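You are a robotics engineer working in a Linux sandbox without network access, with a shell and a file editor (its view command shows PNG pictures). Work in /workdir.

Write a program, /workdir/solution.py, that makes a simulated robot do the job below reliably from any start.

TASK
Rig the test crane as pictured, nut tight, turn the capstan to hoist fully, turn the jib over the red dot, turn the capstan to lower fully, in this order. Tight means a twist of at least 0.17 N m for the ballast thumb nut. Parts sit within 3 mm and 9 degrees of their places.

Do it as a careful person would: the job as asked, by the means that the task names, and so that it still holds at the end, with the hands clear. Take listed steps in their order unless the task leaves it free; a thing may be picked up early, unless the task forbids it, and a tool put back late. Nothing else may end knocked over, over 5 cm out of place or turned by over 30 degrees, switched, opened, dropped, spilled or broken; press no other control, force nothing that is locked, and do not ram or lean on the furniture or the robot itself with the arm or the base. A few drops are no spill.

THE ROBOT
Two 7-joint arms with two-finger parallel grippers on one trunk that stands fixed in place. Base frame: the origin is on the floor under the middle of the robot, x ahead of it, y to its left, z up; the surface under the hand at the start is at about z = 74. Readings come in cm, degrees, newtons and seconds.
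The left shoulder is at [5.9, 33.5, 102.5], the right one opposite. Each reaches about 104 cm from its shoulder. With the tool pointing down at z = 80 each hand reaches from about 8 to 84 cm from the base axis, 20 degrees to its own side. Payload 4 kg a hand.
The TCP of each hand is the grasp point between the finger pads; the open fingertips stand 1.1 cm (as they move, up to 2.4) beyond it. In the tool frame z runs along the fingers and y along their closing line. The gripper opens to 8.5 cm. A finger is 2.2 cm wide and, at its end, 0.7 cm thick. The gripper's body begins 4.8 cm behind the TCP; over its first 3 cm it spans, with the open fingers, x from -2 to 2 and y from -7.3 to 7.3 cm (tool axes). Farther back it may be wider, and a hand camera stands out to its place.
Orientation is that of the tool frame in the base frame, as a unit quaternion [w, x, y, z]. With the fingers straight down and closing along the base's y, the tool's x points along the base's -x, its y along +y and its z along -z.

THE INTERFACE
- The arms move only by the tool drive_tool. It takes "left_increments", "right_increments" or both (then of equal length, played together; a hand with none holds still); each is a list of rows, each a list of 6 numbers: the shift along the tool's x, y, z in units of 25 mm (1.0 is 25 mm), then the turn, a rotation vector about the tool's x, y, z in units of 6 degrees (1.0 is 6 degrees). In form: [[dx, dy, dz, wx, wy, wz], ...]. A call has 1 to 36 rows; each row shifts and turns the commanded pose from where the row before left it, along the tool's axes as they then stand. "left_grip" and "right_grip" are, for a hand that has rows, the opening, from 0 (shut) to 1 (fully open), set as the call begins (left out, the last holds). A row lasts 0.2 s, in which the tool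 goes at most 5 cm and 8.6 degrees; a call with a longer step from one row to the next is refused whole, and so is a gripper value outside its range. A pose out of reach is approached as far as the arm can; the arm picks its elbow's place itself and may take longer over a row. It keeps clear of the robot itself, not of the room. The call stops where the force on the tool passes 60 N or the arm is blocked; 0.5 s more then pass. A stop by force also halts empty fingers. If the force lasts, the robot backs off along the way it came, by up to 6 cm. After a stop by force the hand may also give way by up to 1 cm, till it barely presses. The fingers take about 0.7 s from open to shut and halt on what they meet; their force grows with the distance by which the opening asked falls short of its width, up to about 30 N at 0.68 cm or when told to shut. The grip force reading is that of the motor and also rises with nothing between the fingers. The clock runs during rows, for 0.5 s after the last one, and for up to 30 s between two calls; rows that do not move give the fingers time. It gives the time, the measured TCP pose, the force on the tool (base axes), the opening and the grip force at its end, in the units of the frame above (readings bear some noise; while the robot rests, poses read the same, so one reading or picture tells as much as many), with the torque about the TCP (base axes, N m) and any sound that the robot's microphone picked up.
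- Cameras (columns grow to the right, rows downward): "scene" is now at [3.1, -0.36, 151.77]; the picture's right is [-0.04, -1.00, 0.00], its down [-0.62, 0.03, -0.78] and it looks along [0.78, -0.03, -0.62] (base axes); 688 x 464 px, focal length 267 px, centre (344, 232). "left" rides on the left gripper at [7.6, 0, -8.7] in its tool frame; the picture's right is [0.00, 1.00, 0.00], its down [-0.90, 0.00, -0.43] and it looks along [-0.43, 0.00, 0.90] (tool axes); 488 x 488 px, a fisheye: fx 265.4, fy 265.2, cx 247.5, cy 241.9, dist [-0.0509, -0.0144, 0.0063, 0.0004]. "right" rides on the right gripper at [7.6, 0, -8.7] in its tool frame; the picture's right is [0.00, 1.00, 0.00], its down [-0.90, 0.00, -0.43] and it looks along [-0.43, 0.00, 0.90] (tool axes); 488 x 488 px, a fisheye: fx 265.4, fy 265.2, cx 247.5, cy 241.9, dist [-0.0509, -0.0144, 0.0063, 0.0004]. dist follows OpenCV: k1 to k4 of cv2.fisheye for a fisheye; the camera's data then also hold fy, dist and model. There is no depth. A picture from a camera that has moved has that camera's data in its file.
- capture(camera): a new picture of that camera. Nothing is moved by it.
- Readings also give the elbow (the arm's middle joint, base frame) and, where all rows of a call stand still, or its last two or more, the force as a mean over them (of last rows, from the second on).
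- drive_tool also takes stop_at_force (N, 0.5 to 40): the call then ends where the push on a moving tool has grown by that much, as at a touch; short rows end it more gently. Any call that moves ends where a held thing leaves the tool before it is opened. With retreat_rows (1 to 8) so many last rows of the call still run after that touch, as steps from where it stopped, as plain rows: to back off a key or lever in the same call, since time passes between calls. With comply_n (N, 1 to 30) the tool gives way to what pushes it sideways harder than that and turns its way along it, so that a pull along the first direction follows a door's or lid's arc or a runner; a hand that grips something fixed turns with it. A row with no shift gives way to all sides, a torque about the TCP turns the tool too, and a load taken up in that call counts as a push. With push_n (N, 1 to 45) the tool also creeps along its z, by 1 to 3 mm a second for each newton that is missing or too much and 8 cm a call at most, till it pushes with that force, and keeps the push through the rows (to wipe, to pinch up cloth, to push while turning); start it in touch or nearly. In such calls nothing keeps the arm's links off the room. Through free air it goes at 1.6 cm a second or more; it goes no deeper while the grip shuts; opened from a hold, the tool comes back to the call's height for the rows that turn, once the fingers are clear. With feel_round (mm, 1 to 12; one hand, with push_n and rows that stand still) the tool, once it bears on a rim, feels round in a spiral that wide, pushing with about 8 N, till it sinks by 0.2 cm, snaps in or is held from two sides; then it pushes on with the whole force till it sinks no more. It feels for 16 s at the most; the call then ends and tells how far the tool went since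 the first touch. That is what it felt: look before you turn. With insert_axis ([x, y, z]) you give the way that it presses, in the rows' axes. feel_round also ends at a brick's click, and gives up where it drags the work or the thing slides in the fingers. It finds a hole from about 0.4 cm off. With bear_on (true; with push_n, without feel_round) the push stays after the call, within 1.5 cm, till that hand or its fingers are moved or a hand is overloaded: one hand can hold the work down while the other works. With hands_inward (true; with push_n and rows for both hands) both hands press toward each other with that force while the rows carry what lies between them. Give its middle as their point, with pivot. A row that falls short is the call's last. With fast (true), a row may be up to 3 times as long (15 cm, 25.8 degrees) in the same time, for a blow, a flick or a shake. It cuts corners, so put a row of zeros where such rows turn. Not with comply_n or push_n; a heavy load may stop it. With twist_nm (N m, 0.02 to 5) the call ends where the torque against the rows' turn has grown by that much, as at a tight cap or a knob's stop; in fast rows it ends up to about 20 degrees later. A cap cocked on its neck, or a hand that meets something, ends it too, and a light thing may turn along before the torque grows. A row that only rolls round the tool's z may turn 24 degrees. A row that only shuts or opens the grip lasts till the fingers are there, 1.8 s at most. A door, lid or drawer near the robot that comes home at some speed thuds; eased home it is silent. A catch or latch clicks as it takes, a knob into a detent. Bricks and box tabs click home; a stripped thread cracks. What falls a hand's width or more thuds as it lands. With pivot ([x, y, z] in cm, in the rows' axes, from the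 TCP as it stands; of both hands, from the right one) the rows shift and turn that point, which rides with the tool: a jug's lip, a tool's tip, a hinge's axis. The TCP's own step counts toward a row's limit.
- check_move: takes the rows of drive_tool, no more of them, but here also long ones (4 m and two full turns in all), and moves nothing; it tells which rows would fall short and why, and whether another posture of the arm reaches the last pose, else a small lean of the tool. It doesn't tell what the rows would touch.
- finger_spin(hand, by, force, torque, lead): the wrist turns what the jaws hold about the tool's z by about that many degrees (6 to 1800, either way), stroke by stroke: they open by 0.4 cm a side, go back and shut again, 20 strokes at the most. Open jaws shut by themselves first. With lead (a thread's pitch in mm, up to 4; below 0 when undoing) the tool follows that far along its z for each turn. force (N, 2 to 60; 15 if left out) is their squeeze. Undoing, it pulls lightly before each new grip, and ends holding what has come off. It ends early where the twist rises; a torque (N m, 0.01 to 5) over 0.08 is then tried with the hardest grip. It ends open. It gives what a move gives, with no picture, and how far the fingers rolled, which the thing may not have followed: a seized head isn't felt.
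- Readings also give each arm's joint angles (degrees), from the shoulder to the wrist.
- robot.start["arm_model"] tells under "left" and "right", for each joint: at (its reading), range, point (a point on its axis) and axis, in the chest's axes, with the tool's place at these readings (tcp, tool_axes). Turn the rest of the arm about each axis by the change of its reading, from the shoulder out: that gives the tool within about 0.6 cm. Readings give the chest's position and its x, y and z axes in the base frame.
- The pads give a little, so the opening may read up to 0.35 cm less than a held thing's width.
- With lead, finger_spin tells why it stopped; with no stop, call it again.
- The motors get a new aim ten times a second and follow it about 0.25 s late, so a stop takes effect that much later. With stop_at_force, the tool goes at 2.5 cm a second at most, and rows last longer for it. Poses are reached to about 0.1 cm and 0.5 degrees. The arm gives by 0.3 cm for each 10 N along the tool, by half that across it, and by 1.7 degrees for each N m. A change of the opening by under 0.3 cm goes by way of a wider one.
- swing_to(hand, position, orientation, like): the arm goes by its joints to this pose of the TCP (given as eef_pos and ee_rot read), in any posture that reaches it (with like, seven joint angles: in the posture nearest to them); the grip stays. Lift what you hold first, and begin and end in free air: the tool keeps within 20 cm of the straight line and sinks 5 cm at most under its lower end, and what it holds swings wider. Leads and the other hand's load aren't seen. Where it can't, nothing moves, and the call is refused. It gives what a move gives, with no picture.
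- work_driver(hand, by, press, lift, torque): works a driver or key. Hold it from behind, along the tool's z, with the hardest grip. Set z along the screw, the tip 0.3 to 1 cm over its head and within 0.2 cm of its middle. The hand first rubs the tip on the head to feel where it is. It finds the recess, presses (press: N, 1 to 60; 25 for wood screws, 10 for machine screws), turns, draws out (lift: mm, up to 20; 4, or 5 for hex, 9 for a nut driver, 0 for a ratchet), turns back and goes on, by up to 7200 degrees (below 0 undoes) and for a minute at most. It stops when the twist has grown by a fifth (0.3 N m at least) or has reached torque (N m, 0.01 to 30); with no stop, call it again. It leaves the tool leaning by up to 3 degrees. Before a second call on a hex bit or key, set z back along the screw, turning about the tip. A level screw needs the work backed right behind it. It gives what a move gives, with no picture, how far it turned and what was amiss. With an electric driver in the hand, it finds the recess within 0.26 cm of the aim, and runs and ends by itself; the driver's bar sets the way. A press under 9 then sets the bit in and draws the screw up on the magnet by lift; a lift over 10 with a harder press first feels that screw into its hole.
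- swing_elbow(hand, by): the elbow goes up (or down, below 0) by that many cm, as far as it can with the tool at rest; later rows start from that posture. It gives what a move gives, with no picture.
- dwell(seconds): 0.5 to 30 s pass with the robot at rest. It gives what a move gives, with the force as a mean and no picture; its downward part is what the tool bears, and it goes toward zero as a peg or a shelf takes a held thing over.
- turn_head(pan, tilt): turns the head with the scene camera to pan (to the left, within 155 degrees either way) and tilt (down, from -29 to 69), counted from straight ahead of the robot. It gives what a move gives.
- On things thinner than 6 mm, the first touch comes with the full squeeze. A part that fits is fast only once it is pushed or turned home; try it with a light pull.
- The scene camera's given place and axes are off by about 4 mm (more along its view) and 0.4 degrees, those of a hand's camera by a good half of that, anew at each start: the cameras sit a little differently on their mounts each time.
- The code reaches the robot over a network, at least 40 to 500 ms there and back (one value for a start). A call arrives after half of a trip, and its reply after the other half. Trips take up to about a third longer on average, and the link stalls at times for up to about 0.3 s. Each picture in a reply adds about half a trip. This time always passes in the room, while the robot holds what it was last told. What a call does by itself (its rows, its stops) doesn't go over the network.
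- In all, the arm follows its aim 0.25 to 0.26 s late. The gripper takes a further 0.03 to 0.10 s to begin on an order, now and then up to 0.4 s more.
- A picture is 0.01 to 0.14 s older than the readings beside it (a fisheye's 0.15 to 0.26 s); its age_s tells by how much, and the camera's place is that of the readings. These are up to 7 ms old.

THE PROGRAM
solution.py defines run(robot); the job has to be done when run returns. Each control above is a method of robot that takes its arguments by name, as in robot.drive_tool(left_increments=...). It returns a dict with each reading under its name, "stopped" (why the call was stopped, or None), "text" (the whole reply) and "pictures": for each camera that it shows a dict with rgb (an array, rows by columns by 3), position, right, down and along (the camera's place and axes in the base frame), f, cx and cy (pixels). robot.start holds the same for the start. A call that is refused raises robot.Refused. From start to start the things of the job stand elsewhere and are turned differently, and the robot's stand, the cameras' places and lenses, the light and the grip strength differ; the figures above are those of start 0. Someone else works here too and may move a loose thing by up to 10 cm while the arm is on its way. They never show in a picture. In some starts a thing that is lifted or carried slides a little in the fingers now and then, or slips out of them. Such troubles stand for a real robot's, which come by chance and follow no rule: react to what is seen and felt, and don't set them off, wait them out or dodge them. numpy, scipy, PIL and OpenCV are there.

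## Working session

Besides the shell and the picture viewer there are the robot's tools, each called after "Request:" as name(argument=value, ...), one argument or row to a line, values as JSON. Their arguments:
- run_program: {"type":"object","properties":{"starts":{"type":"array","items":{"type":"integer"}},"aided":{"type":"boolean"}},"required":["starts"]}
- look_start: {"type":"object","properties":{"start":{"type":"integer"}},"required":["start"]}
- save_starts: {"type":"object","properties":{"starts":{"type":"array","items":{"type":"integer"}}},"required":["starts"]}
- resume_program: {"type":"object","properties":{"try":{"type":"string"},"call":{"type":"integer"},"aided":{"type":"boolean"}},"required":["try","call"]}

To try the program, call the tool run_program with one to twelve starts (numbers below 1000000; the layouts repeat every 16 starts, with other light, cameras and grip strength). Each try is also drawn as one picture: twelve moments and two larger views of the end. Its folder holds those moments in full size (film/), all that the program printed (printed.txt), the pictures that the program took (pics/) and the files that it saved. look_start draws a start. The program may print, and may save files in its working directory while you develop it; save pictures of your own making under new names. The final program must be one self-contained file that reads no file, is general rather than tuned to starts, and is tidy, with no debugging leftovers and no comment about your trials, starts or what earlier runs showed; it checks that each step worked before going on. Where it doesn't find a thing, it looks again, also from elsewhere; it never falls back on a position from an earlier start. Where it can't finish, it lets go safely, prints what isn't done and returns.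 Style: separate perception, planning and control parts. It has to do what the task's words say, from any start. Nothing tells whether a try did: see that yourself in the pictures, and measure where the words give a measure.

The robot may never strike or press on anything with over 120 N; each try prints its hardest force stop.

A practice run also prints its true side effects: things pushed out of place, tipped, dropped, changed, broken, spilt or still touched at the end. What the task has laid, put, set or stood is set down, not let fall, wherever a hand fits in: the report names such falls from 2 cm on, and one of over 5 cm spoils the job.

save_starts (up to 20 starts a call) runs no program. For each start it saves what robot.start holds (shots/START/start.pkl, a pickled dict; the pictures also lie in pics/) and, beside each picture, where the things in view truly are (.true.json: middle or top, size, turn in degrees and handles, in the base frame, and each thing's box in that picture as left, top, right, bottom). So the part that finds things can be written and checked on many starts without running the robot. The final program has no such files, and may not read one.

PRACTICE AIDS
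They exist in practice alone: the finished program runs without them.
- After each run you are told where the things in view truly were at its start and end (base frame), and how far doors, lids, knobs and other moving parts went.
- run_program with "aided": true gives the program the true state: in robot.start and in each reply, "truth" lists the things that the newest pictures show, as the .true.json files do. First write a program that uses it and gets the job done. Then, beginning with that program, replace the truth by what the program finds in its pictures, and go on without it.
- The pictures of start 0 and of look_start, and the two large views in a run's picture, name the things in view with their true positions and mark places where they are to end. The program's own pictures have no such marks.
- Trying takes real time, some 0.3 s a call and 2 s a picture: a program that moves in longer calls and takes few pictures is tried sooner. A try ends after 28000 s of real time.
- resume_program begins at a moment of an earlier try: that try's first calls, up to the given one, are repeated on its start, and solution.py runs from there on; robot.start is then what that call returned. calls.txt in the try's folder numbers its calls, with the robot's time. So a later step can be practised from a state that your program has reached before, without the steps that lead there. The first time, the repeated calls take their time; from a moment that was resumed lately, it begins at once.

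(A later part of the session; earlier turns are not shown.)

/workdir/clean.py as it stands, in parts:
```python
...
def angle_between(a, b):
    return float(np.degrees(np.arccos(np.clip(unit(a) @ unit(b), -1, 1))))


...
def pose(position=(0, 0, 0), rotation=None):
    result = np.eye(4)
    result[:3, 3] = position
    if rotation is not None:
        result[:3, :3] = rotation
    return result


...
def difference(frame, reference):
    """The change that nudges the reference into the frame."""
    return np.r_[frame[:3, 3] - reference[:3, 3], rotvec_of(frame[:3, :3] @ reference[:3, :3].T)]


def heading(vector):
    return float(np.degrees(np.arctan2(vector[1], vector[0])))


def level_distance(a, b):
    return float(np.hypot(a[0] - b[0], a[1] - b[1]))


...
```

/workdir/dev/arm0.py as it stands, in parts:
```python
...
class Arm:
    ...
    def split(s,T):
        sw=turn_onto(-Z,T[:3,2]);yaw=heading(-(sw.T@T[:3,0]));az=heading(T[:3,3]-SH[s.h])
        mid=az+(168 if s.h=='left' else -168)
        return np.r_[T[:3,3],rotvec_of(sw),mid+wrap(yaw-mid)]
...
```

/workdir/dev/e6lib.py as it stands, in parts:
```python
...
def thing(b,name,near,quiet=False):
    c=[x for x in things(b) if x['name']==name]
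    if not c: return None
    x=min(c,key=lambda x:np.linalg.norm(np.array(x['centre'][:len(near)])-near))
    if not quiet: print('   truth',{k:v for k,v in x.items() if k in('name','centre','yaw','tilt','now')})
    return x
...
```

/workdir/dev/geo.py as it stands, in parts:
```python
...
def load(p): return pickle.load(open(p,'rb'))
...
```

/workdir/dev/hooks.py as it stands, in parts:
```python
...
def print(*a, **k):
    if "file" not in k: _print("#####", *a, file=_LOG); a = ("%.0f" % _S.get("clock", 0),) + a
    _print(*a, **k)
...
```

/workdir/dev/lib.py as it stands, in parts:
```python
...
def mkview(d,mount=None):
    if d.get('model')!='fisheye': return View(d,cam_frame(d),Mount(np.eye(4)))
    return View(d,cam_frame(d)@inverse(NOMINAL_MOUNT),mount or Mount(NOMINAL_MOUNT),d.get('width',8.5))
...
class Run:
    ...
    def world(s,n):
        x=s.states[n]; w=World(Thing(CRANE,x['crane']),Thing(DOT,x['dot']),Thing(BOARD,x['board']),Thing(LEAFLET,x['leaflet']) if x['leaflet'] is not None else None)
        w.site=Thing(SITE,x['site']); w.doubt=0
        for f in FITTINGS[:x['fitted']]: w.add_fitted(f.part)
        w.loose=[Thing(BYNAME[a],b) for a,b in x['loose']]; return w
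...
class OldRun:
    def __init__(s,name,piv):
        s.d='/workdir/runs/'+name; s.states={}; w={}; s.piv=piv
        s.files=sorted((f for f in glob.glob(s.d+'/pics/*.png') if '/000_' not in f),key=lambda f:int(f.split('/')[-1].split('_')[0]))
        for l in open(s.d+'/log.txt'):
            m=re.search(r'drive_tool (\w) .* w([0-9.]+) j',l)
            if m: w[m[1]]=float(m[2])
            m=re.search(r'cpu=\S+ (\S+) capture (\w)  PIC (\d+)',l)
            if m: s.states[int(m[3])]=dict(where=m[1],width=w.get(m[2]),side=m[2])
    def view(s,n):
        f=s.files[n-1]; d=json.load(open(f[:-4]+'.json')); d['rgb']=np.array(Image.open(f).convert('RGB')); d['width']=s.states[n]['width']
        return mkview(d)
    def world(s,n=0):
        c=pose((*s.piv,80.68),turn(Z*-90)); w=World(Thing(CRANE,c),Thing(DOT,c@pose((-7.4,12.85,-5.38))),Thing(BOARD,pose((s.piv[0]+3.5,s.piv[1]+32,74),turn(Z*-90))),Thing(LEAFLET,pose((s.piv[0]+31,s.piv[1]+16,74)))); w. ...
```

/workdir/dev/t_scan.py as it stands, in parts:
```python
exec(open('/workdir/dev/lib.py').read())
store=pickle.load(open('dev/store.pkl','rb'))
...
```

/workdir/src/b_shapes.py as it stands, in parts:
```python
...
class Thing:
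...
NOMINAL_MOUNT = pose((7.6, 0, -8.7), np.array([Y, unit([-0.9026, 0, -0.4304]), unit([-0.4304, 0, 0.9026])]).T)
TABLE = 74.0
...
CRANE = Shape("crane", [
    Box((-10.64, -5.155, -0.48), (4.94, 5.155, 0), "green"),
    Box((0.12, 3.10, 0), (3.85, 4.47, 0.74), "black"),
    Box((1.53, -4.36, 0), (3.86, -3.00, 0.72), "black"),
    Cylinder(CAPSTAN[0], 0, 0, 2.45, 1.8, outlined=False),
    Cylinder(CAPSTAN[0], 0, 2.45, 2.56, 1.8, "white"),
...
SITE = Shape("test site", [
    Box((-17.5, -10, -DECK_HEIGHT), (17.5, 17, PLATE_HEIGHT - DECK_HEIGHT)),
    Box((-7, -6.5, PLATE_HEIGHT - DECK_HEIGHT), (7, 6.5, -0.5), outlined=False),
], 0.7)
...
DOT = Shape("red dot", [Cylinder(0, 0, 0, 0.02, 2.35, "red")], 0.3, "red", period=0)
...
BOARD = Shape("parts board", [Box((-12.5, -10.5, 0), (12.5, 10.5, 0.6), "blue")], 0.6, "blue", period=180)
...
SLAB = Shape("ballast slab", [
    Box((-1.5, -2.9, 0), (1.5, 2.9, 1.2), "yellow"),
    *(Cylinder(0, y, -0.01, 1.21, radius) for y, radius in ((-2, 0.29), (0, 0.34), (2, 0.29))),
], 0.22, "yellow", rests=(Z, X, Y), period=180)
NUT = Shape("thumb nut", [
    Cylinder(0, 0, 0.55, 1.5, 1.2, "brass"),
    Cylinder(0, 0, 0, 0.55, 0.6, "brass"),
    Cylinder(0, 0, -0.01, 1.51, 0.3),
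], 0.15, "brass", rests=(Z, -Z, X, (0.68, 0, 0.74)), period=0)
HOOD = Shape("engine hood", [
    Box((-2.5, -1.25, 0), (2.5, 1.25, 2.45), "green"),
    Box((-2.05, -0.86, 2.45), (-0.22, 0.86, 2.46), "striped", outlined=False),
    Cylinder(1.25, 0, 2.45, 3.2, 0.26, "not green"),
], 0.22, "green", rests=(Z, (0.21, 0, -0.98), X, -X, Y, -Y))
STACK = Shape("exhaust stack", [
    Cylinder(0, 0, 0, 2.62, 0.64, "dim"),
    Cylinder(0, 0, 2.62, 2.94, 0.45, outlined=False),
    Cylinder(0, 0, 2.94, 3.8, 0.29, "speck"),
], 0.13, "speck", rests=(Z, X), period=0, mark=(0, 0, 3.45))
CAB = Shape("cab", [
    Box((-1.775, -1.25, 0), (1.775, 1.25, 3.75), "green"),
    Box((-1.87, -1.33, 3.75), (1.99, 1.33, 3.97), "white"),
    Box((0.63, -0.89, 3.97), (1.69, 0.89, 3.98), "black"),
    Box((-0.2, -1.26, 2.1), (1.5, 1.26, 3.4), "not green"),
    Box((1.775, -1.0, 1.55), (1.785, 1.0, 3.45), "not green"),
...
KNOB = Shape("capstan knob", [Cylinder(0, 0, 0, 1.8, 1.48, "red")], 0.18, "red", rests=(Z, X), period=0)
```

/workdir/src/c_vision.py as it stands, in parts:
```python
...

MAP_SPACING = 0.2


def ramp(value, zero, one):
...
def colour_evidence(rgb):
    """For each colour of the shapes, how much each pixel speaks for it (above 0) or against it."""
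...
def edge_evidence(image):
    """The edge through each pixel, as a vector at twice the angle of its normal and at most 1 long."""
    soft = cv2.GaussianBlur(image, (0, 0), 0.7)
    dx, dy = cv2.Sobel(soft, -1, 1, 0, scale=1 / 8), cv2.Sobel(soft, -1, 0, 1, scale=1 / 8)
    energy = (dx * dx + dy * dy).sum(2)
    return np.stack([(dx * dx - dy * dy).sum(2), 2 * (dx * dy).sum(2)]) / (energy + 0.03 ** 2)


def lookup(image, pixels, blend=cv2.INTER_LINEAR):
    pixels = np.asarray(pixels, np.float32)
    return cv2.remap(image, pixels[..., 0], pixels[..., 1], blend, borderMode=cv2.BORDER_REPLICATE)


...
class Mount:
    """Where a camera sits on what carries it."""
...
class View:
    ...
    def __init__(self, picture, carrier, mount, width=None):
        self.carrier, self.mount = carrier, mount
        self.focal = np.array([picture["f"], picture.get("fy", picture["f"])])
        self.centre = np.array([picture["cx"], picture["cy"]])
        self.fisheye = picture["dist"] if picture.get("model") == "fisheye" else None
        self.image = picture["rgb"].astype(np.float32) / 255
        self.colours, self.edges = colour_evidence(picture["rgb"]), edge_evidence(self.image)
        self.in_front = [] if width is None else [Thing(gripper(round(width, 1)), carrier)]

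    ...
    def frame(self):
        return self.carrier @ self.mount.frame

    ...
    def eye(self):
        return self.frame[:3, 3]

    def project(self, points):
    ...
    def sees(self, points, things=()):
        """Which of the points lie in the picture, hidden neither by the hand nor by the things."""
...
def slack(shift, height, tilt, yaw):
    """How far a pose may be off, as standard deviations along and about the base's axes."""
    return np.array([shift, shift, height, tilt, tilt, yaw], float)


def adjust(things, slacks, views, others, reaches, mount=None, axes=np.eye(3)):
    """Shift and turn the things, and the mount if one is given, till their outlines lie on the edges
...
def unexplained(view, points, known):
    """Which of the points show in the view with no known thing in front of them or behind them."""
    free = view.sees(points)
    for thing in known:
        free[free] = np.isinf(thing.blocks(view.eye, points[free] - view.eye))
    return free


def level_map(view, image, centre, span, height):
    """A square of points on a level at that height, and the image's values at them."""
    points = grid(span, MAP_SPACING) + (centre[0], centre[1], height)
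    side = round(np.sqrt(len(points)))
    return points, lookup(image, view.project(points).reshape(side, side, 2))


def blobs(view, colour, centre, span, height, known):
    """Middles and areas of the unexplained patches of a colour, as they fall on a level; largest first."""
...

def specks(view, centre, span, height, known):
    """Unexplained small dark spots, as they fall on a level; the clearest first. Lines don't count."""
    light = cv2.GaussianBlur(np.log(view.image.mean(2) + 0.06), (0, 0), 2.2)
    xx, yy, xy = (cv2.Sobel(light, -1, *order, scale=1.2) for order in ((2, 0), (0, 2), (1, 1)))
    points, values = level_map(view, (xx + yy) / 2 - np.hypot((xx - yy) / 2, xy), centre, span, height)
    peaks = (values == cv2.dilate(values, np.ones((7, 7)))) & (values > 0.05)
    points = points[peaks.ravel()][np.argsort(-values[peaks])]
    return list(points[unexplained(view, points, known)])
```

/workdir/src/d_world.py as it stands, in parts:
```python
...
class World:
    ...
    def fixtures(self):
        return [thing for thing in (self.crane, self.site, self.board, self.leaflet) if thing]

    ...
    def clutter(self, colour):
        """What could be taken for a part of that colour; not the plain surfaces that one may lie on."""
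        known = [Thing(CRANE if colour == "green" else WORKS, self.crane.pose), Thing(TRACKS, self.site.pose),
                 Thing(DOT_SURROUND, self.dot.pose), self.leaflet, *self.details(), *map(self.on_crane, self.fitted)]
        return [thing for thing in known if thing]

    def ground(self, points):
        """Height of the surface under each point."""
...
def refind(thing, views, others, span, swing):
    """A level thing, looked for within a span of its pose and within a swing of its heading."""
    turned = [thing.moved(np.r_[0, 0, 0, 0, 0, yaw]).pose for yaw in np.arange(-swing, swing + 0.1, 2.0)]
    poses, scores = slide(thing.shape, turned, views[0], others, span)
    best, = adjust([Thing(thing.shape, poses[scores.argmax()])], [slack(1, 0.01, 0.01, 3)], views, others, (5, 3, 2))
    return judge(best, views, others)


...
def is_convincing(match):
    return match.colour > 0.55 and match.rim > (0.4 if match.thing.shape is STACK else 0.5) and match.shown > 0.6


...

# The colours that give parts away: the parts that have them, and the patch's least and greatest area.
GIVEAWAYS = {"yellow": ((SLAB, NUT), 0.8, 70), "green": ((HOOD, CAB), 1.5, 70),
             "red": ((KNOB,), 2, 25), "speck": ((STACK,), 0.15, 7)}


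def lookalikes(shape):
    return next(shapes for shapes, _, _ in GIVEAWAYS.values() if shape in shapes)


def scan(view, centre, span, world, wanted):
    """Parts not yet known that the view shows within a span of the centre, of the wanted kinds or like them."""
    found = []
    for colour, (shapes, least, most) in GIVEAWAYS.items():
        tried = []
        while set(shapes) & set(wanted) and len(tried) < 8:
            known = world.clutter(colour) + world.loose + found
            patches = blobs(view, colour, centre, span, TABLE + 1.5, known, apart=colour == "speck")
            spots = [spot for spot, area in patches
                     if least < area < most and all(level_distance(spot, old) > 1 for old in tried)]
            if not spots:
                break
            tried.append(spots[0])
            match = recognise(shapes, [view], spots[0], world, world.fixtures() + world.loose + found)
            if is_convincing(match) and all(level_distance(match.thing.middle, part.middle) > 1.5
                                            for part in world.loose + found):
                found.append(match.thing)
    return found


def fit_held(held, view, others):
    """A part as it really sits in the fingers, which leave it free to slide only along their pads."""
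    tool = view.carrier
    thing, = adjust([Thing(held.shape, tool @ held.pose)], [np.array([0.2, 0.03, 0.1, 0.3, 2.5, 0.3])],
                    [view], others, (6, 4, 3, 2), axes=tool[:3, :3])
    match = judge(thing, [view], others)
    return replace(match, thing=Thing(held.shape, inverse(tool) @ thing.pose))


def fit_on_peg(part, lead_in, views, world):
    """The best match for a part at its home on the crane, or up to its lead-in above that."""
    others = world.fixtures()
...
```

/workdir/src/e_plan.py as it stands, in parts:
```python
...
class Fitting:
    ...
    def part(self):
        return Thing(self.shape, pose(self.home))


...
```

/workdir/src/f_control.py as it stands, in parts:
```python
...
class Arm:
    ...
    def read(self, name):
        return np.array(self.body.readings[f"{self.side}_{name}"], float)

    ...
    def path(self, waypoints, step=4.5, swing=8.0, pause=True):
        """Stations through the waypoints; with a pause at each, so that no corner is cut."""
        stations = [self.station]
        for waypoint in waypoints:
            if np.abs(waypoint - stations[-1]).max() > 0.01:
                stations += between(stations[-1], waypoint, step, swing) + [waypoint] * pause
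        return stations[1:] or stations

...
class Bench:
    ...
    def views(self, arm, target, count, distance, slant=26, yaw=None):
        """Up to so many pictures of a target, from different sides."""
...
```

```bash
cd /workdir && grep -h "fit_held" runs/013_start{1,4,11}/log.txt | sed 's/   \* fit_held //; s/\[[0-9., -]*\] yaw/yaw/' | cut -c1-200; cat runs/013_start1/calls.txt | grep -i spin | head -3 | cut -c1-600
```

```text
ballast slab yaw -91.6 tilt 0.4 ERR [-0.07, -0.04, -0.11] tyaw -91.0 ttilt 0 score 26.0 col 1.00 rim 0.76 shown 1.00 HELD d[-0.09, 0.07, 0.0, 0.06, -0.54, 0.05]
ballast slab yaw -90.0 tilt 0.6 ERR [-0.0, -0.05, -0.11] tyaw -90.0 ttilt 1 score 25.8 col 0.99 rim 0.79 shown 1.00 HELD d[-0.06, 0.07, -0.02, 0.08, 0.0, 0.05]
ballast slab yaw -92.5 tilt 0.2 ERR [-0.02, -0.11, -0.08] tyaw 88.0 ttilt 0 score 26.0 col 0.99 rim 0.77 shown 1.00 HELD d[0.01, 0.08, 0.03, 0.03, -0.07, 0.17]
ballast slab yaw -90.4 tilt 0.2 ERR [-0.03, -0.12, -0.11] tyaw 90.0 ttilt 0 score 25.4 col 0.98 rim 0.76 shown 1.00 HELD d[-0.01, 0.08, 0.06, 0.04, 0.04, 0.17]
ballast slab yaw -92.2 tilt 0.1 ERR [-0.09, -0.11, -0.04] tyaw -92.0 ttilt 0 score 25.9 col 0.99 rim 0.77 shown 1.00 HELD d[-0.07, 0.08, 0.09, 0.04, -0.09, 0.14]
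ballast slab yaw -90.3 tilt 0.7 ERR [-0.04, -0.1, -0.11] tyaw -90.0 ttilt 0 score 24.7 col 0.99 rim 0.74 shown 1.00 HELD d[-0.04, 0.08, 0.07, 0.04, 0.37, 0.18]
thumb nut yaw -91.9 tilt 0.3 ERR [0.08, 0.07, -0.04] tyaw 134.0 ttilt 1 score 5.1 col 0.97 rim 0.58 shown 1.00 HELD d[0.02, 0.06, -0.03, 0.03, 0.06, 0.0]
thumb nut yaw -90.2 tilt 0.0 ERR [0.06, -0.04, -0.04] tyaw 136.0 ttilt 0 score 4.9 col 0.99 rim 0.42 shown 1.00 HELD d[0.03, 0.05, -0.05, 0.03, -0.04, 0.0]
engine hood yaw -72.8 tilt 2.7 ERR [-0.2, -0.03, -0.28] tyaw -73.0 ttilt 0 score 23.6 col 1.00 rim 0.65 shown 1.00 HELD d[-0.1, 0.03, 0.28, -0.05, 2.4, 0.03]
engine hood yaw -90.3 tilt 3.5 ERR [-0.02, -0.01, -0.2] tyaw -90.0 ttilt 2 score 20.5 col 1.00 rim 0.48 shown 1.00 HELD d[-0.03, 0.03, 0.12, -0.04, -1.13, -0.03]
exhaust stack yaw -73.6 tilt 1.2 ERR [-0.0, -0.07, -0.03] tyaw 8.0 ttilt 0 score 1.3 col 1.35 rim 0.49 shown 0.97 HELD d[0.02, 0.06, 0.02, 0.15, -1.09, 0.0]
exhaust stack yaw -89.9 tilt 0.8 ERR [-0.04, -0.11, 0.02] tyaw -9.0 ttilt 1 score 0.8 col 1.43 rim 0.38 shown 0.97 HELD d[0.06, 0.07, 0.02, -0.03, -0.32, -0.0]
cab yaw -101.0 tilt 1.4 ERR [0.04, -0.01, -0.19] tyaw -101.0 ttilt 1 score 17.2 col 0.99 rim 0.59 shown 1.00 HELD d[-0.01, 0.05, 0.04, 0.07, 1.29, 0.14]
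cab yaw -88.4 tilt 0.3 ERR [-0.05, 0.07, -0.02] tyaw -88.0 ttilt 1 score 18.4 col 0.99 rim 0.58 shown 1.00 HELD d[0.09, 0.06, -0.05, 0.07, 1.37, 0.1]
capstan knob yaw -96.5 tilt 1.5 ERR [0.03, -0.13, -0.22] tyaw -171.0 ttilt 0 score 7.3 col 0.93 rim 0.51 shown 1.00 HELD d[0.01, 0.02, 0.11, -0.0, 1.53, 0.0]
capstan knob yaw -88.9 tilt 0.5 ERR [0.08, -0.09, -0.23] tyaw -163.0 ttilt 1 score 6.2 col 0.88 rim 0.46 shown 1.00 HELD d[-0.02, 0.05, 0.13, -0.01, 0.81, 0.0]
ballast slab yaw -98.9 tilt 0.6 ERR [-0.07, -0.01, 0.05] tyaw -99.0 ttilt 1 score 26.0 col 0.97 rim 0.80 shown 1.00 HELD d[0.06, 0.04, 0.28, 0.02, -0.46, 0.11]
ballast slab yaw -90.1 tilt 0.4 ERR [0.04, -0.08, 0.07] tyaw -90.0 ttilt 0 score 26.3 col 0.97 rim 0.81 shown 1.00 HELD d[0.1, 0.04, 0.25, 0.05, -0.03, 0.05]
ballast slab yaw -99.1 tilt 0.2 ERR [-0.04, -0.06, -0.09] tyaw 81.0 ttilt 0 score 27.0 col 0.99 rim 0.82 shown 1.00 HELD d[-0.04, 0.04, 0.04, 0.05, -0.17, 0.0]
ballast slab yaw -89.8 tilt 0.3 ERR [-0.0, -0.04, -0.03] tyaw 90.0 ttilt 0 score 26.3 col 0.98 rim 0.80 shown 1.00 HELD d[-0.02, 0.05, 0.01, 0.05, 0.15, 0.06]
ballast slab yaw -99.1 tilt 0.9 ERR [0.03, -0.01, 0.09] tyaw 81.0 ttilt 1 score 26.2 col 0.99 rim 0.79 shown 1.00 HELD d[0.05, 0.04, 0.36, 0.02, 0.69, 0.08]
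ballast slab yaw -89.8 tilt 4.2 ERR [0.09, 0.0, 0.35] tyaw 90.0 ttilt 0 score 18.7 col 0.94 rim 0.60 shown 1.00 HELD d[0.07, 0.04, 0.08, 0.01, -3.29, -0.01]
thumb nut yaw -98.9 tilt 0.2 ERR [-0.0, 0.0, 0.07] tyaw 97.0 ttilt 0 score 5.5 col 0.99 rim 0.61 shown 1.00 HELD d[-0.04, 0.03, -0.02, 0.02, 0.12, 0.0]
thumb nut yaw -88.9 tilt 0.4 ERR [0.01, 0.01, 0.09] tyaw 107.0 ttilt 0 score 5.0 col 0.99 rim 0.42 shown 1.00 HELD d[-0.03, 0.03, -0.03, 0.01, 0.36, -0.0]
engine hood yaw -81.0 tilt 2.4 ERR [-0.14, -0.05, -0.18] tyaw -81.0 ttilt 0 score 23.3 col 1.00 rim 0.63 shown 1.00 HELD d[-0.05, 0.01, 0.21, -0.1, 2.63, 0.08]
engine hood yaw -89.4 tilt 2.7 ERR [0.0, 0.02, -0.11] tyaw -90.0 ttilt 2 score 22.5 col 1.00 rim 0.56 shown 1.00 HELD d[0.01, 0.03, 0.07, -0.06, -0.06, 0.04]
exhaust stack yaw -82.1 tilt 0.5 ERR [-0.01, -0.03, 0.01] tyaw -176.0 ttilt 0 score 1.6 col 1.38 rim 0.56 shown 0.98 HELD d[0.0, 0.03, -0.01, 0.02, -0.0, 0.0]
exhaust stack yaw -89.2 tilt 0.5 ERR [-0.04, -0.04, 0.09] tyaw 177.0 ttilt 1 score 1.0 col 1.35 rim 0.44 shown 0.98 HELD d[0.03, 0.02, -0.02, -0.06, 0.23, 0.0]
cab yaw -110.5 tilt 1.6 ERR [0.07, -0.01, -0.01] tyaw -110.0 ttilt 0 score 17.6 col 1.00 rim 0.65 shown 1.00 HELD d[-0.03, 0.02, 0.06, -0.02, 1.35, 0.15]
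cab yaw -89.1 tilt 0.5 ERR [-0.02, 0.04, 0.02] tyaw -89.0 ttilt 1 score 19.4 col 1.00 rim 0.66 shown 1.00 HELD d[0.0, 0.04, -0.01, 0.06, 0.69, 0.09]
capstan knob yaw -74.7 tilt 1.4 ERR [0.04, -0.09, -0.18] tyaw 108.0 ttilt 0 score 8.5 col 0.96 rim 0.58 shown 1.00 HELD d[-0.08, 0.03, 0.12, 0.01, 1.27, -0.0]
capstan knob yaw -89.0 tilt 0.6 ERR [-0.02, -0.02, -0.12] tyaw 94.0 ttilt 2 score 5.9 col 0.85 rim 0.48 shown 1.00 HELD d[-0.07, 0.02, 0.06, 0.03, 0.86, 0.0]
ballast slab yaw -75.5 tilt 0.2 ERR [-0.03, 0.03, -0.04] tyaw 105.0 ttilt 0 score 26.7 col 0.99 rim 0.80 shown 1.00 HELD d[-0.03, -0.02, 0.04, -0.02, 0.04, 0.09]
ballast slab yaw -90.3 tilt 0.1 ERR [-0.02, -0.02, 0.04] tyaw 90.0 ttilt 0 score 26.7 col 0.96 rim 0.85 shown 1.00 HELD d[-0.02, -0.01, 0.04, -0.02, 0.24, 0.06]
ballast slab yaw -75.3 tilt 0.4 ERR [0.03, 0.03, 0.01] tyaw 105.0 ttilt 1 score 26.4 col 0.98 rim 0.81 shown 1.00 HELD d[-0.03, -0.02, 0.01, -0.01, -0.25, 0.13]
ballast slab yaw -89.8 tilt 0.5 ERR [-0.04, 0.06, -0.04] tyaw 90.0 ttilt 0 score 26.4 col 0.97 rim 0.83 shown 1.00 HELD d[-0.03, -0.02, 0.01, -0.01, -0.16, 0.12]
ballast slab yaw -75.4 tilt 0.4 ERR [-0.05, 0.05, 0.05] tyaw 105.0 ttilt 0 score 27.5 col 0.99 rim 0.83 shown 1.00 HELD d[-0.01, -0.02, -0.0, -0.01, -0.22, 0.18]
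ballast slab yaw -89.7 tilt 0.2 ERR [-0.02, 0.05, 0.05] tyaw 90.0 ttilt 0 score 26.2 col 0.97 rim 0.82 shown 1.00 HELD d[-0.01, -0.01, -0.0, -0.02, -0.28, 0.19]
thumb nut yaw -75.8 tilt 0.2 ERR [-0.07, -0.0, 0.02] tyaw -12.0 ttilt 0 score 5.1 col 0.97 rim 0.49 shown 1.00 HELD d[0.01, -0.02, -0.04, -0.01, 0.08, -0.0]
thumb nut yaw -90.0 tilt 0.6 ERR [-0.05, 0.05, 0.1] tyaw -26.0 ttilt 0 score 5.4 col 0.98 rim 0.49 shown 1.00 HELD d[0.04, -0.02, -0.08, -0.02, 0.11, -0.0]
engine hood yaw -86.2 tilt 2.0 ERR [0.01, 0.03, -0.17] tyaw -86.0 ttilt 0 score 23.7 col 1.00 rim 0.56 shown 1.00 HELD d[-0.13, 0.01, 0.03, -0.09, -2.1, 0.11]
engine hood yaw -89.8 tilt 0.2 ERR [0.02, -0.02, -0.13] tyaw -90.0 ttilt 2 score 21.4 col 1.00 rim 0.46 shown 1.00 HELD d[-0.1, 0.01, 0.0, -0.05, -1.99, 0.11]
exhaust stack yaw -87.4 tilt 0.7 ERR [0.03, -0.01, 0.06] tyaw 2.0 ttilt 1 score 1.8 col 1.44 rim 0.59 shown 0.98 HELD d[0.03, -0.02, 0.0, 0.0, 0.44, 0.0]
exhaust stack yaw -89.8 tilt 0.3 ERR [0.04, -0.03, 0.04] tyaw -1.0 ttilt 0 score 1.3 col 1.48 rim 0.47 shown 0.99 HELD d[0.03, -0.01, -0.02, -0.01, 0.23, 0.0]
cab yaw -116.3 tilt 1.5 ERR [0.04, 0.0, 0.01] tyaw -116.0 ttilt 1 score 17.1 col 1.00 rim 0.63 shown 1.00 HELD d[0.08, -0.04, 0.05, 0.01, 1.44, -0.01]
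cab yaw -88.2 tilt 0.2 ERR [-0.03, -0.02, 0.07] tyaw -88.0 ttilt 1 score 19.9 col 1.00 rim 0.67 shown 1.00 HELD d[0.1, -0.03, 0.01, -0.06, 1.17, 0.02]
capstan knob yaw -80.9 tilt 0.3 ERR [0.03, -0.02, -0.21] tyaw 11.0 ttilt 0 score 8.3 col 0.97 rim 0.53 shown 1.00 HELD d[-0.08, -0.01, 0.07, -0.01, 0.23, 0.0]
capstan knob yaw -88.5 tilt 0.2 ERR [-0.01, -0.03, -0.19] tyaw 4.0 ttilt 1 score 6.4 col 0.86 rim 0.51 shown 1.00 HELD d[-0.06, -0.02, 0.04, 0.02, 0.32, -0.0]
371 560.2 s finger_spin
374 614.9 s finger_spin
379 682.5 s finger_spin
```

```bash
cd /workdir && python - <<'EOF'
import re
def sub(path, old, new, count=1):
    s=open(path).read()
    assert s.count(old)>=1, (path, old[:60])
    assert count!=1 or s.count(old)==1, (path, 'multiple', old[:60])
    open(path,'w').write(s.replace(old,new))

# ---------------- vision
sub('src/c_vision.py','''def lookup(image, pixels, blend''','''def spot_evidence(image):
    """How much each pixel is the middle of a small dark spot; a dark line doesn't count."""
    light = cv2.GaussianBlur(np.log(image.mean(2) + 0.06), (0, 0), 2.0)
    xx, yy, xy = (cv2.Sobel(light, -1, *order, scale=1.2) for order in ((2, 0), (0, 2), (1, 1)))
    return (xx + yy) / 2 - np.hypot((xx - yy) / 2, xy)


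def lookup(image, pixels, blend''')
sub('src/c_vision.py','''        self.colours, self.edges = colour_evidence(picture["rgb"]), edge_evidence(self.image)
''','''        self.colours = colour_evidence(picture["rgb"])
        self.edges, self.spots = edge_evidence(self.image), spot_evidence(self.image)
''')
s=open('src/c_vision.py').read()
s=s[:s.index('def specks(')]+'''def specks(views, centre, span, known):
    """Where the unexplained dark spots of the first view are in space, by the other views that show them
    too; the clearest first."""
    first, heights = views[0], TABLE + np.arange(0.3, 5.4, 0.15)
    points, values = level_map(first, first.spots, centre, span, TABLE + 2.5)
    peaks = (values == cv2.dilate(values, np.ones((7, 7)))) & (values > FAINTEST_SPOT)
    points = points[peaks.ravel()][np.argsort(-values[peaks])]
    found = []
    for point in points[unexplained(first, points, known)][:20]:
        line = first.eye + np.outer((heights - first.eye[2]) / (point[2] - first.eye[2]), point - first.eye)
        support, witnesses = np.zeros(len(line)), np.zeros(len(line))
        for view in views[1:]:
            if is_witness(view, point, first):
                seen = view.sees(line, known)
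                support += seen * lookup(view.spots, view.project(line)[None])[0].clip(0, 4 * FAINTEST_SPOT)
                witnesses += seen
        support /= witnesses + 0.3
        if support.max() > FAINTEST_SPOT:
            found.append((support.max(), line[support.argmax()]))
    return [point for _, point in sorted(found, key=lambda pair: -pair[0])]
'''
s=s.replace('''def specks(views''','''def is_witness(view, point, first):
    """Whether a view is near enough to a point, and far enough round from the first, to tell how far off it is."""
    return np.linalg.norm(view.eye - point) < 42 and angle_between(view.eye - point, first.eye - point) > 12


def specks(views''')
s=s.replace("MAP_SPACING = 0.2\n","MAP_SPACING = 0.2\nFAINTEST_SPOT = 0.05\n")
open('src/c_vision.py','w').write(s)
EOF
cat > dev/t_tip3.py <<'EOF'
from lib import *
for name,piv,p,upto in (('013_start11',(62.5,-27.5),(64.2,-7.4,75.9),175),('013_start1',(62.5,-12.5),(59.9,8.2,75.9),99),('013_start4',(57.5,-22.5),(49.1,18.5,76.5),67))[int(sys.argv[1]):int(sys.argv[2])]:
    r=OldRun(name,piv); w=r.world(); tip=np.array(p)+Z*1.55; views=[]
    for n,x in r.states.items():
        if x['side']!='s' and n<=upto and ('search' in x['where'] or 'calib' in x['where']) and (n<45 or n>100 and n%3==0):
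            v=r.view(n); views=[v]+views[:7]
            if len(views)<2: continue
            d=v.frame[:3,2]; c=v.eye+d*(75-v.eye[2])/d[2]
            t0=time.time(); S=specks(views,c,16,w.clutter('speck'))
            vis=v.sees(np.array([tip]),[w.crane])[0] and np.abs(tip-c)[:2].max()<15
            print(name[4:],n,x['where'][-22:],'VIS %.0f'%np.linalg.norm(v.eye-tip) if vis else '-',' '.join(('*' if np.linalg.norm(s-tip)<0.8 else '')+'%.1f'%(s[2]-w.ground(s)[0]) for s in S),'%.2f'%(time.time()-t0))
EOF
export OMP_NUM_THREADS=1 OPENBLAS_NUM_THREADS=1; cd dev; python t_tip3.py 0 1 > /tmp/a.txt 2>&1 & python t_tip3.py 1 3; wait; cat /tmp/a.txt
```

```text
start1 3 calibrate>views>look VIS 39  0.04
start1 4 calibrate>views>look -  0.06
start1 5 calibrate>views>look -  0.07
start1 6 calibrate>views>look -  0.09
start1 7 calibrate>views>look -  0.03
start1 8 calibrate>views>look - *2.2 0.15
start1 9 calibrate>views>look -  0.14
start1 10 calibrate>views>look -  0.01
start1 11 calibrate>views>look VIS 38 0.5 0.8 *2.4 0.8 0.11
start1 12 calibrate>views>look -  0.13
start1 13 calibrate>views>look -  0.13
start1 14 calibrate>views>look -  0.07
start1 15 calibrate>views>look -  0.02
start1 16 calibrate>views>look - *2.2 0.13
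start1 17 calibrate>views>look -  0.05
start1 18 calibrate>views>look -  0.01
start1 19 calibrate>views>look VIS 38 0.4 1.8 0.3 0.4 0.11
start1 20 calibrate>views>look - 0.3 0.6 0.12
start1 21 calibrate>views>look - 0.2 0.21
start1 22 calibrate>views>look -  0.05
start1 23 calibrate>views>look -  0.03
start1 24 calibrate>views>look - *2.6 0.10
start1 25 calibrate>views>look -  0.10
start1 26 calibrate>views>look VIS 25 1.8 1.0 2.0 0.9 1.7 0.12
start1 27 calibrate>views>look - 1.4 1.7 3.8 0.6 1.1 1.1 3.5 0.07
start1 28 calibrate>views>look - 0.9 0.22
start1 29 calibrate>views>look - 0.8 0.9 0.6 0.12
start1 30 calibrate>views>look - 3.9 1.7 0.9 0.8 0.8 0.6 1.5 3.3 0.20
start1 31 search>views>look - 0.9 0.8 0.8 0.9 1.4 0.3 0.28
start1 32 search>views>look VIS 29 *3.3 0.8 0.9 1.2 0.3 0.24
start1 33 search>views>look - 0.9 1.0 1.0 1.5 0.9 0.9 3.6 0.54
start1 34 search>views>look VIS 28 *2.7 0.5 0.9 1.2 0.3 0.26
start1 35 search>views>look VIS 24 1.1 3.2 2.1 1.7 1.1 0.09
start1 36 search>views>look - 3.3 0.9 1.5 1.3 0.9 1.2 3.3 0.8 0.28
start1 37 search>views>look - 1.2 0.9 0.20
start1 38 search>views>look -  0.17
start1 39 search>views>look - 1.3 0.09
start1 40 search>views>look - 1.3 3.5 0.19
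start1 41 search>views>look VIS 24 2.0 0.08
start4 3 calibrate>views>look -  0.06
start4 4 calibrate>views>look - 0.0 0.12
start4 5 calibrate>views>look - -0.3 0.8 0.08
start4 6 calibrate>views>look -  0.12
start4 7 calibrate>views>look -  0.12
start4 8 calibrate>views>look - -0.1 -0.7 0.21
start4 9 calibrate>views>look -  0.04
start4 10 calibrate>views>look VIS 31 1.7 1.2 0.9 0.15
start4 11 calibrate>views>look - 3.8 0.8 0.2 1.2 0.9 2.9 0.09
start4 12 calibrate>views>look VIS 25 0.6 1.1 0.9 0.9 0.3 4.1 0.20
start4 13 calibrate>views>look - 0.8 0.6 0.8 0.9 0.6 0.6 0.20
start4 14 calibrate>views>look VIS 30 3.5 *3.5 0.9 4.4 0.9 0.9 0.28
start4 15 search>views>look VIS 24 3.3 0.6 1.3 0.8 0.9 0.3 0.6 0.3 0.5 0.40
start4 16 search>views>look VIS 24 0.6 *3.6 0.5 0.6 0.8 0.8 0.5 0.5 3.0 0.37
start4 17 search>views>look - 1.3 0.9 0.9 *3.6 0.9 0.3 0.22
start4 18 search>views>look - 0.6 0.9 0.9 1.1 3.9 -0.3 0.0 0.3 0.3 3.5 4.4 0.29
start4 19 search>views>look - 0.5 0.9 0.6 0.8 0.8 0.6 -0.1 -0.3 0.8 0.6 0.3 1.0 4.8 -0.3 0.3 0.28
start11 3 calibrate>views>look VIS 35  0.05
start11 4 calibrate>views>look VIS 39 1.4 0.07
start11 5 calibrate>views>look -  0.06
start11 6 calibrate>views>look -  0.14
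start11 7 calibrate>views>look - 2.7 0.03
start11 8 calibrate>views>look VIS 27 1.8 0.17
start11 9 calibrate>views>look -  0.04
start11 10 calibrate>views>look - 1.7 2.1 2.0 2.1 1.7 *2.9 0.12
start11 11 calibrate>views>look - 0.8 0.8 0.09
start11 12 calibrate>views>look VIS 35 0.9 *2.4 3.3 0.3 2.5 -0.1 -0.1 0.0 0.21
start11 13 calibrate>views>look - 0.8 0.8 0.9 1.2 0.15
start11 14 calibrate>views>look - 0.9 0.9 0.6 0.13
start11 15 search>views>look VIS 33 3.5 0.5 0.8 0.8 0.8 0.6 *2.1 0.3 0.40
start11 16 search>views>look VIS 30 0.3 0.3 0.6 0.6 4.7 0.5 4.8 -0.3 1.5 0.3 0.21
start11 17 search>views>look - 3.8 0.9 1.0 1.2 3.9 1.1 2.1 0.2 0.30
start11 18 search>views>look VIS 27 0.9 0.5 0.9 0.8 1.2 0.8 0.8 0.3 -0.3 0.3 0.3 3.3 0.33
start11 19 search>views>look VIS 26 0.8 *2.9 0.8 1.1 0.3 0.17
start11 20 search>views>look - 1.1 0.9 1.2 3.6 1.1 0.9 1.2 4.3 2.1 0.17
start11 21 search>views>look - 1.3 3.6 0.3 4.2 0.6 1.0 1.0 0.26
start11 22 search>views>look - 4.0 0.3 1.8 0.11
start11 23 search>views>look - 1.7 3.9 1.3 0.08
start11 24 search>views>look - 1.0 1.0 0.3 0.06
start11 25 search>views>look -  0.04
start11 26 search>views>look -  0.02
start11 27 search>views>look -  0.05
start11 28 search>views>look -  0.04
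start11 29 search>views>look -  0.01
start11 30 search>views>look -  0.02
start11 31 search>views>look - 0.6 1.5 0.03
start11 32 search>views>look - 1.2 0.8 3.9 0.04
start11 33 search>views>look - 1.2 1.3 0.3 0.11
start11 34 search>views>look -  0.02
start11 35 search>views>look - 4.5 0.3 3.3 0.11
start11 36 search>views>look -  0.03
start11 37 search>views>look -  0.04
start11 38 search>views>look -  0.01
start11 39 search>views>look -  0.03
start11 40 search>views>look -  0.06
start11 41 search>views>look - 2.5 5.0 0.22
start11 42 search>views>look - 4.7 0.05
start11 102 find>search>views>look - 5.0 0.16
start11 105 find>search>views>look - 5.1 0.3 3.2 0.25
start11 108 find>search>views>look - 5.0 3.2 0.18
start11 114 find>search>views>look - 4.7 4.8 0.78
start11 117 find>search>views>look - 0.5 0.25
start11 120 find>search>views>look -  0.03
start11 123 find>search>views>look -  0.01
start11 126 find>search>views>look -  0.05
start11 129 find>search>views>look - 0.9 0.02
start11 132 find>search>views>look -  0.05
start11 135 find>search>views>look -  0.03
start11 141 find>search>views>look VIS 24 *2.7 0.06
start11 147 find>search>views>look VIS 24 *2.6 0.07
start11 150 find>search>views>look -  0.06
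start11 153 find>search>views>look -  0.03
start11 156 find>search>views>look -  0.12
start11 159 find>search>views>look -  0.03
start11 162 find>search>views>look -  0.01
start11 165 find>search>views>look -  0.04
start11 168 find>search>views>look -  0.05
start11 171 find>search>views>look - 0.3 0.05
```

```bash
cd /workdir && python - <<'EOF'
s=open('dev/lib.py').read()
s=s.replace('''d['width']=s.states[n]['width']
        return mkview(d)''','''d['width']=s.states[n]['width']
        return mkview(d,s.mounts.get(s.states[n]['side']))
    def calibrate(s):
        import os
        f='/tmp/cal_%s.pkl'%s.d.split('/')[-1]; w=s.world()
        if os.path.exists(f):
            a,b,c,d,e=pickle.load(open(f,'rb')); s.mounts={'r':Mount(a),'l':Mount(b)}; w.crane=Thing(CRANE,c); w.site=Thing(SITE,c); w.board=Thing(BOARD,d); w.dot=Thing(DOT,e); return w
        s.mounts={'r':Mount(NOMINAL_MOUNT),'l':Mount(NOMINAL_MOUNT)}
        R=[s.view(n) for n,x in s.states.items() if 'calib' in x['where'] and x['side']=='r'][-8:]
        L=[s.view(n) for n,x in s.states.items() if 'calib' in x['where'] and x['side']=='l'][:4]
        crane,=adjust([w.crane],[slack(0.6,0.01,0.03,1)],R,[],(8,6,4,3,2,2),s.mounts['r'])
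        w.crane,w.site=crane,Thing(SITE,crane.pose); w.dot=refind(w.dot,R,[crane],2,0).thing
        w.board,_=adjust([w.board,crane],[slack(0.6,0.01,0.03,1),slack(0.03,0.01,0.03,0.1)],L,[],(8,6,4,3,2,2),s.mounts['l'])
        pickle.dump((s.mounts['r'].frame,s.mounts['l'].frame,crane.pose,w.board.pose,w.dot.pose),open(f,'wb')); return w''')
s=s.replace("s.states={}; w={}; s.piv=piv","s.states={}; w={}; s.piv=piv; s.mounts={}")
open('dev/lib.py','w').write(s)

def sub(path, old, new):
    s=open(path).read()
    assert s.count(old)==1, (path, s.count(old), old[:60])
    open(path,'w').write(s.replace(old,new))
s=open('src/d_world.py').read()
a=s.index('# The colours that give parts away'); b=s.index('def fit_held(')
s=s[:a]+'''# The colours that give parts away: the parts that have them, and the patch's least and greatest area.
GIVEAWAYS = {"yellow": ((SLAB, NUT), 0.8, 70), "green": ((HOOD, CAB), 1.5, 70), "red": ((KNOB,), 2, 25)}


def lookalikes(shape):
    return next((shapes for shapes, _, _ in GIVEAWAYS.values() if shape in shapes), (shape,))


def is_new(match, parts):
    return is_convincing(match) and all(level_distance(match.thing.middle, part.middle) > 1.5 for part in parts)


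def scan_colours(view, centre, span, world, wanted):
    """Coloured parts not yet known, within a span of the centre, of the wanted kinds or like them."""
    found = []
    for colour, (shapes, least, most) in GIVEAWAYS.items():
        tried = []
        while set(shapes) & set(wanted) and len(tried) < 8:
            known = world.loose + found
            spots = [spot for spot, area in blobs(view, colour, centre, span, TABLE + 1.5, world.clutter(colour) + known)
                     if least < area < most and all(level_distance(spot, old) > 1 for old in tried)]
            if not spots:
                break
            tried.append(spots[0])
            match = recognise(shapes, [view], spots[0], world, world.fixtures() + known)
            found += [match.thing] * is_new(match, known)
    return found


def scan_for_stack(views, centre, span, world, fallen):
    """What may be the stack, the likeliest first. It mirrors what is round it, so only its dark tip gives
    it away. It is taken to stand, unless it may have fallen."""
    others, matches = world.fixtures() + world.loose, []
    tips = [tip for tip in specks(views, centre, span, world.clutter("speck") + world.loose)
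            if fallen or 2.3 < tip[2] - world.ground(tip)[0] < 4.4]
    for tip in tips[:4]:
        witnesses = [view for view in views if is_witness(view, tip, views[0]) and view.sees(tip[None], others)[0]]
        witnesses.sort(key=lambda view: np.linalg.norm(view.eye - tip))
        matches.append(recognise([STACK], [views[0], *witnesses[:2]], tip, world, others))
    return [match.thing for match in sorted(matches, key=merit, reverse=True)
            if is_new(match, world.loose) and (fallen or match.thing.tilt < 35)]


'''+s[b:]
open('src/d_world.py','w').write(s)
sub('src/d_world.py','''    return match.colour > 0.55 and match.rim > (0.4 if match.thing.shape is STACK else 0.5) and match.shown > 0.6''',
'''    return match.shown > 0.6 and min(match.colour, match.rim) > 0.4 and min(match.colour, 0.8) + match.rim > 1.2''')
EOF
cat > dev/t_tip3.py <<'EOF'
from lib import *
_rec=recognise; L=[]
def recognise(*a):
    m=_rec(*a)
    if m.thing.shape is STACK: L.append(m)
    return m
import lib; lib.recognise=recognise
for name,piv,p,upto in (('013_start11',(62.5,-27.5),(64.2,-7.4,75.9),175),('013_start1',(62.5,-12.5),(59.9,8.2,75.9),99),('013_start4',(57.5,-22.5),(49.1,18.5,76.5),67))[int(sys.argv[1]):int(sys.argv[2])]:
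    r=OldRun(name,piv); w=r.calibrate(); tip=np.array(p)+Z*1.55; views=[]
    for n,x in r.states.items():
        if x['side']!='s' and n<=upto and ('search' in x['where'] or 'calib' in x['where']) and (n<45 or 135<n<160):
            v=r.view(n); views=[v]+views[:7]
            if 'search' not in x['where']: continue
            if n>45: w.loose=[]
            d=(v.frame[:3,2]); c=v.eye+d*(75-v.eye[2])/d[2]
            if n<45: w.loose+=scan_colours(v,c,16,w,[SLAB,HOOD,KNOB])
            t0=time.time(); S=specks(views,c,16,w.clutter('speck')+w.loose)
            vis=v.sees(np.array([tip]),[w.crane])[0] and np.abs(tip-c)[:2].max()<15
            L.clear(); F=scan_for_stack(views,c,16,w,False)
            print(name[4:],n,len(w.loose),'VIS %.0f'%np.linalg.norm(v.eye-tip) if vis else '-',' '.join(('*' if np.linalg.norm(s-tip)<0.8 else '')+'%.1f'%(s[2]-w.ground(s)[0]) for s in S),'|',
               ' ; '.join('d%.1f t%.0f s%.1f c%.2f r%.2f'%(np.linalg.norm(m.thing.middle-p),m.thing.tilt,m.score,m.colour,m.rim) for m in L),'=>',len(F),'%.2f'%(time.time()-t0))
EOF
export OMP_NUM_THREADS=1 OPENBLAS_NUM_THREADS=1; cd dev; python t_tip3.py 0 1 > /tmp/a.txt 2>&1 & python t_tip3.py 1 3; wait; cat /tmp/a.txt
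```

```text
Traceback (most recent call last):
  File "/workdir/dev/t_tip3.py", line 16, in <module>
    if n<45: w.loose+=scan_colours(v,c,16,w,[SLAB,HOOD,KNOB])
                      ~~~~~~~~~~~~^^^^^^^^^^^^^^^^^^^^^^^^^^^
  File "/workdir/src/d_world.py", line 181, in scan_colours
    found += [match.thing] * is_new(match, known)
             ~~~~~~~~~~~~~~^~~~~~~~~~~~~~~~~~~~~~
TypeError: can't multiply sequence by non-int of type 'numpy.bool'Traceback (most recent call last):
  File "/workdir/dev/t_tip3.py", line 16, in <module>
    if n<45: w.loose+=scan_colours(v,c,16,w,[SLAB,HOOD,KNOB])
                      ~~~~~~~~~~~~^^^^^^^^^^^^^^^^^^^^^^^^^^^
  File "/workdir/src/d_world.py", line 181, in scan_colours
    found += [match.thing] * is_new(match, known)
             ~~~~~~~~~~~~~~^~~~~~~~~~~~~~~~~~~~~~
TypeError: can't multiply sequence by non-int of type 'numpy.bool'
```

```bash
cd /workdir && cat > dev/ed.py <<'EOF'
def sub(path, old, new):
    path='/workdir/src/'+path; s=open(path).read()
    assert s.count(old)==1, (path, s.count(old), old[:70])
    open(path,'w').write(s.replace(old,new))
def cut(path, a, b, new):
    """replace from marker a up to (not including) marker b"""
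    path='/workdir/src/'+path; s=open(path).read()
    assert s.count(a)==1, (path, s.count(a), a)
    i=s.index(a); j=s.index(b,i+1) if b else len(s)
    open(path,'w').write(s[:i]+new+s[j:])
EOF
cd dev; python - <<'EOF'
from ed import *
sub('d_world.py','''            found += [match.thing] * is_new(match, known)
''','''            if is_new(match, known):
                found.append(match.thing)
''')
EOF
export OMP_NUM_THREADS=1 OPENBLAS_NUM_THREADS=1; python t_tip3.py 0 1 > /tmp/a.txt 2>&1 & python t_tip3.py 1 3; wait; cat /tmp/a.txt
```

```text
start1 31 3 -  |  => 0 0.66
start1 32 4 VIS 28 4.5 |  => 0 0.54
start1 33 5 -  |  => 0 0.84
start1 34 6 VIS 27 0.3 |  => 0 1.05
start1 35 6 VIS 23  |  => 0 0.68
start1 36 7 -  |  => 0 1.13
start1 37 7 -  |  => 0 0.83
start1 38 7 -  |  => 0 0.90
start1 39 8 - 2.1 |  => 0 0.46
start1 40 8 -  |  => 0 0.59
start1 41 9 VIS 24  |  => 0 0.27
start4 15 6 VIS 23 4.3 | d1.3 t2 s-0.3 c0.60 r0.32 => 0 2.21
start4 16 7 VIS 23  |  => 0 0.51
start4 17 7 VIS 25  |  => 0 0.92
start4 18 7 - 1.6 |  => 0 1.29
start4 19 8 -  |  => 0 0.57
start11 15 4 VIS 33 0.3 |  => 0 0.60
start11 16 5 VIS 30  |  => 0 1.02
start11 17 5 -  |  => 0 1.45
start11 18 7 VIS 27 0.3 |  => 0 0.92
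start11 19 7 VIS 25  |  => 0 0.61
start11 20 8 -  |  => 0 0.91
start11 21 8 -  |  => 0 0.79
start11 22 8 -  |  => 0 1.28
start11 23 8 -  |  => 0 0.97
start11 24 9 -  |  => 0 1.06
start11 25 9 -  |  => 0 0.11
start11 26 9 -  |  => 0 0.04
start11 27 9 - 0.1 |  => 0 0.14
start11 28 9 -  |  => 0 0.10
start11 29 9 -  |  => 0 0.09
start11 30 9 -  |  => 0 0.03
start11 31 9 - 2.5 2.8 4.2 | d41.0 t94 s-1.9 c0.57 r0.17 ; d42.0 t85 s-1.9 c0.06 r0.17 ; d38.8 t98 s-4.6 c0.00 r0.32 => 0 4.74
start11 32 9 -  |  => 0 0.19
start11 33 9 - 0.8 4.7 |  => 0 0.35
start11 34 9 -  |  => 0 0.03
start11 35 9 - 4.2 5.4 | d52.9 t0 s-2.6 c0.18 r0.17 => 0 1.14
start11 36 9 -  |  => 0 0.06
start11 37 9 - 1.2 |  => 0 0.08
start11 38 9 -  |  => 0 0.06
start11 39 9 -  |  => 0 0.08
start11 40 9 -  |  => 0 0.27
start11 41 9 -  |  => 0 1.04
start11 42 9 -  |  => 0 0.18
start11 136 0 -  |  => 0 0.06
start11 139 0 VIS 25 1.3 |  => 0 0.13
start11 140 0 - 1.7 |  => 0 0.31
start11 141 0 VIS 24 4.1 | d11.9 t90 s-2.2 c-0.00 r0.04 => 0 1.00
start11 142 0 -  |  => 0 0.35
start11 145 0 VIS 25  |  => 0 0.13
start11 146 0 - 1.9 |  => 0 0.11
start11 147 0 VIS 24  |  => 0 0.15
start11 148 0 -  |  => 0 0.40
start11 149 0 VIS 31  |  => 0 0.71
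start11 150 0 -  |  => 0 0.27
start11 151 0 - 1.7 |  => 0 0.77
start11 152 0 - 3.2 3.2 | d28.8 t8 s0.2 c1.14 r0.35 ; d28.8 t102 s1.1 c1.28 r0.34 => 0 4.05
start11 153 0 - 2.8 | d28.4 t3 s-2.3 c1.46 r0.17 => 0 1.91
start11 154 0 -  |  => 0 0.06
start11 155 0 -  |  => 0 0.06
start11 156 0 -  |  => 0 0.28
start11 157 0 VIS 25 *2.5 -0.2 | d0.2 t2 s1.1 c0.79 r0.23 => 0 1.92
start11 158 0 - 0.4 |  => 0 0.15
start11 159 0 -  |  => 0 0.03
```

```bash
cd /workdir/dev && export OMP_NUM_THREADS=1 OPENBLAS_NUM_THREADS=1; cat > tmp.py <<'EOF'
from lib import *
for name,piv,p,ns in (('013_start4',(57.5,-22.5),(49.1,18.5,76.5),range(10,20)),('013_start11',(62.5,-27.5),(64.2,-7.4,75.9),range(8,20))):
    r=OldRun(name,piv); w=r.calibrate(); tip=np.array(p)+Z*1.55
    print(w.crane.pose[:3,3],w.board.pose[:3,3],heading(w.board.pose[:3,0]),[difference(m.frame,NOMINAL_MOUNT).round(2) for m in r.mounts.values()])
    for n in ns:
        v=r.view(n); uv=v.project(tip); i,j=np.round(uv[::-1]).astype(int)
        if not v.sees(tip[None])[0]: continue
        P=v.spots[i-5:i+6,j-5:j+6]; k=np.unravel_index(P.argmax(),P.shape)
        print(n,r.states[n]['side'],'%.0f'%np.linalg.norm(v.eye-tip),'%.3f'%lookup(v.spots,uv[None,None])[0,0],'%.3f'%P.max(),np.array(k)-5,unexplained(v,tip[None],w.clutter('speck')))
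EOF
python tmp.py
```

```text
[ 57.35384687 -22.53717255  80.67936626] [61.0276366   9.44802953 74.00014831] -91.96967091691107 [array([ 0.02,  0.27,  0.02,  0.07, -0.33, -0.18]), array([ 0.24, -0.61,  1.06, -0.08,  0.12,  1.93])]
10 l 30 -0.132 0.070 [ 5 -5] [ True]
11 l 36 -0.011 0.013 [-4  4] [ True]
12 l 24 -0.061 0.016 [ 3 -4] [ True]
13 l 33 -0.025 0.010 [5 2] [ True]
14 l 29 0.005 0.013 [-2  4] [ True]
15 l 23 -0.050 0.022 [ 3 -5] [ True]
16 l 23 0.001 0.136 [-5 -5] [ True]
17 l 25 -0.006 0.004 [-5  1] [ True]
18 l 24 -0.004 0.012 [ 5 -4] [ True]
19 l 23 -0.137 0.172 [ 0 -3] [ True]
[ 62.5786532  -27.43470696  80.67969812] [66.30184778  4.63289641 74.00015888] -91.60640330255677 [array([-0.2 , -0.08,  0.12, -0.27,  0.01,  0.3 ]), array([ 0.1 , -0.3 ,  0.81,  0.94,  0.42,  1.39])]
8 r 27 0.073 0.166 [1 0] [ True]
9 r 32 0.275 0.337 [1 0] [ True]
10 l 25 -0.074 0.176 [-2 -5] [ True]
11 l 31 -0.006 0.052 [3 0] [ True]
12 l 34 0.000 0.001 [2 0] [ True]
15 l 33 -0.001 0.001 [2 4] [ True]
16 l 30 -0.004 0.000 [ 4 -5] [ True]
18 l 27 -0.110 0.030 [-2 -2] [ True]
19 l 25 -0.010 0.001 [5 1] [ True]
```

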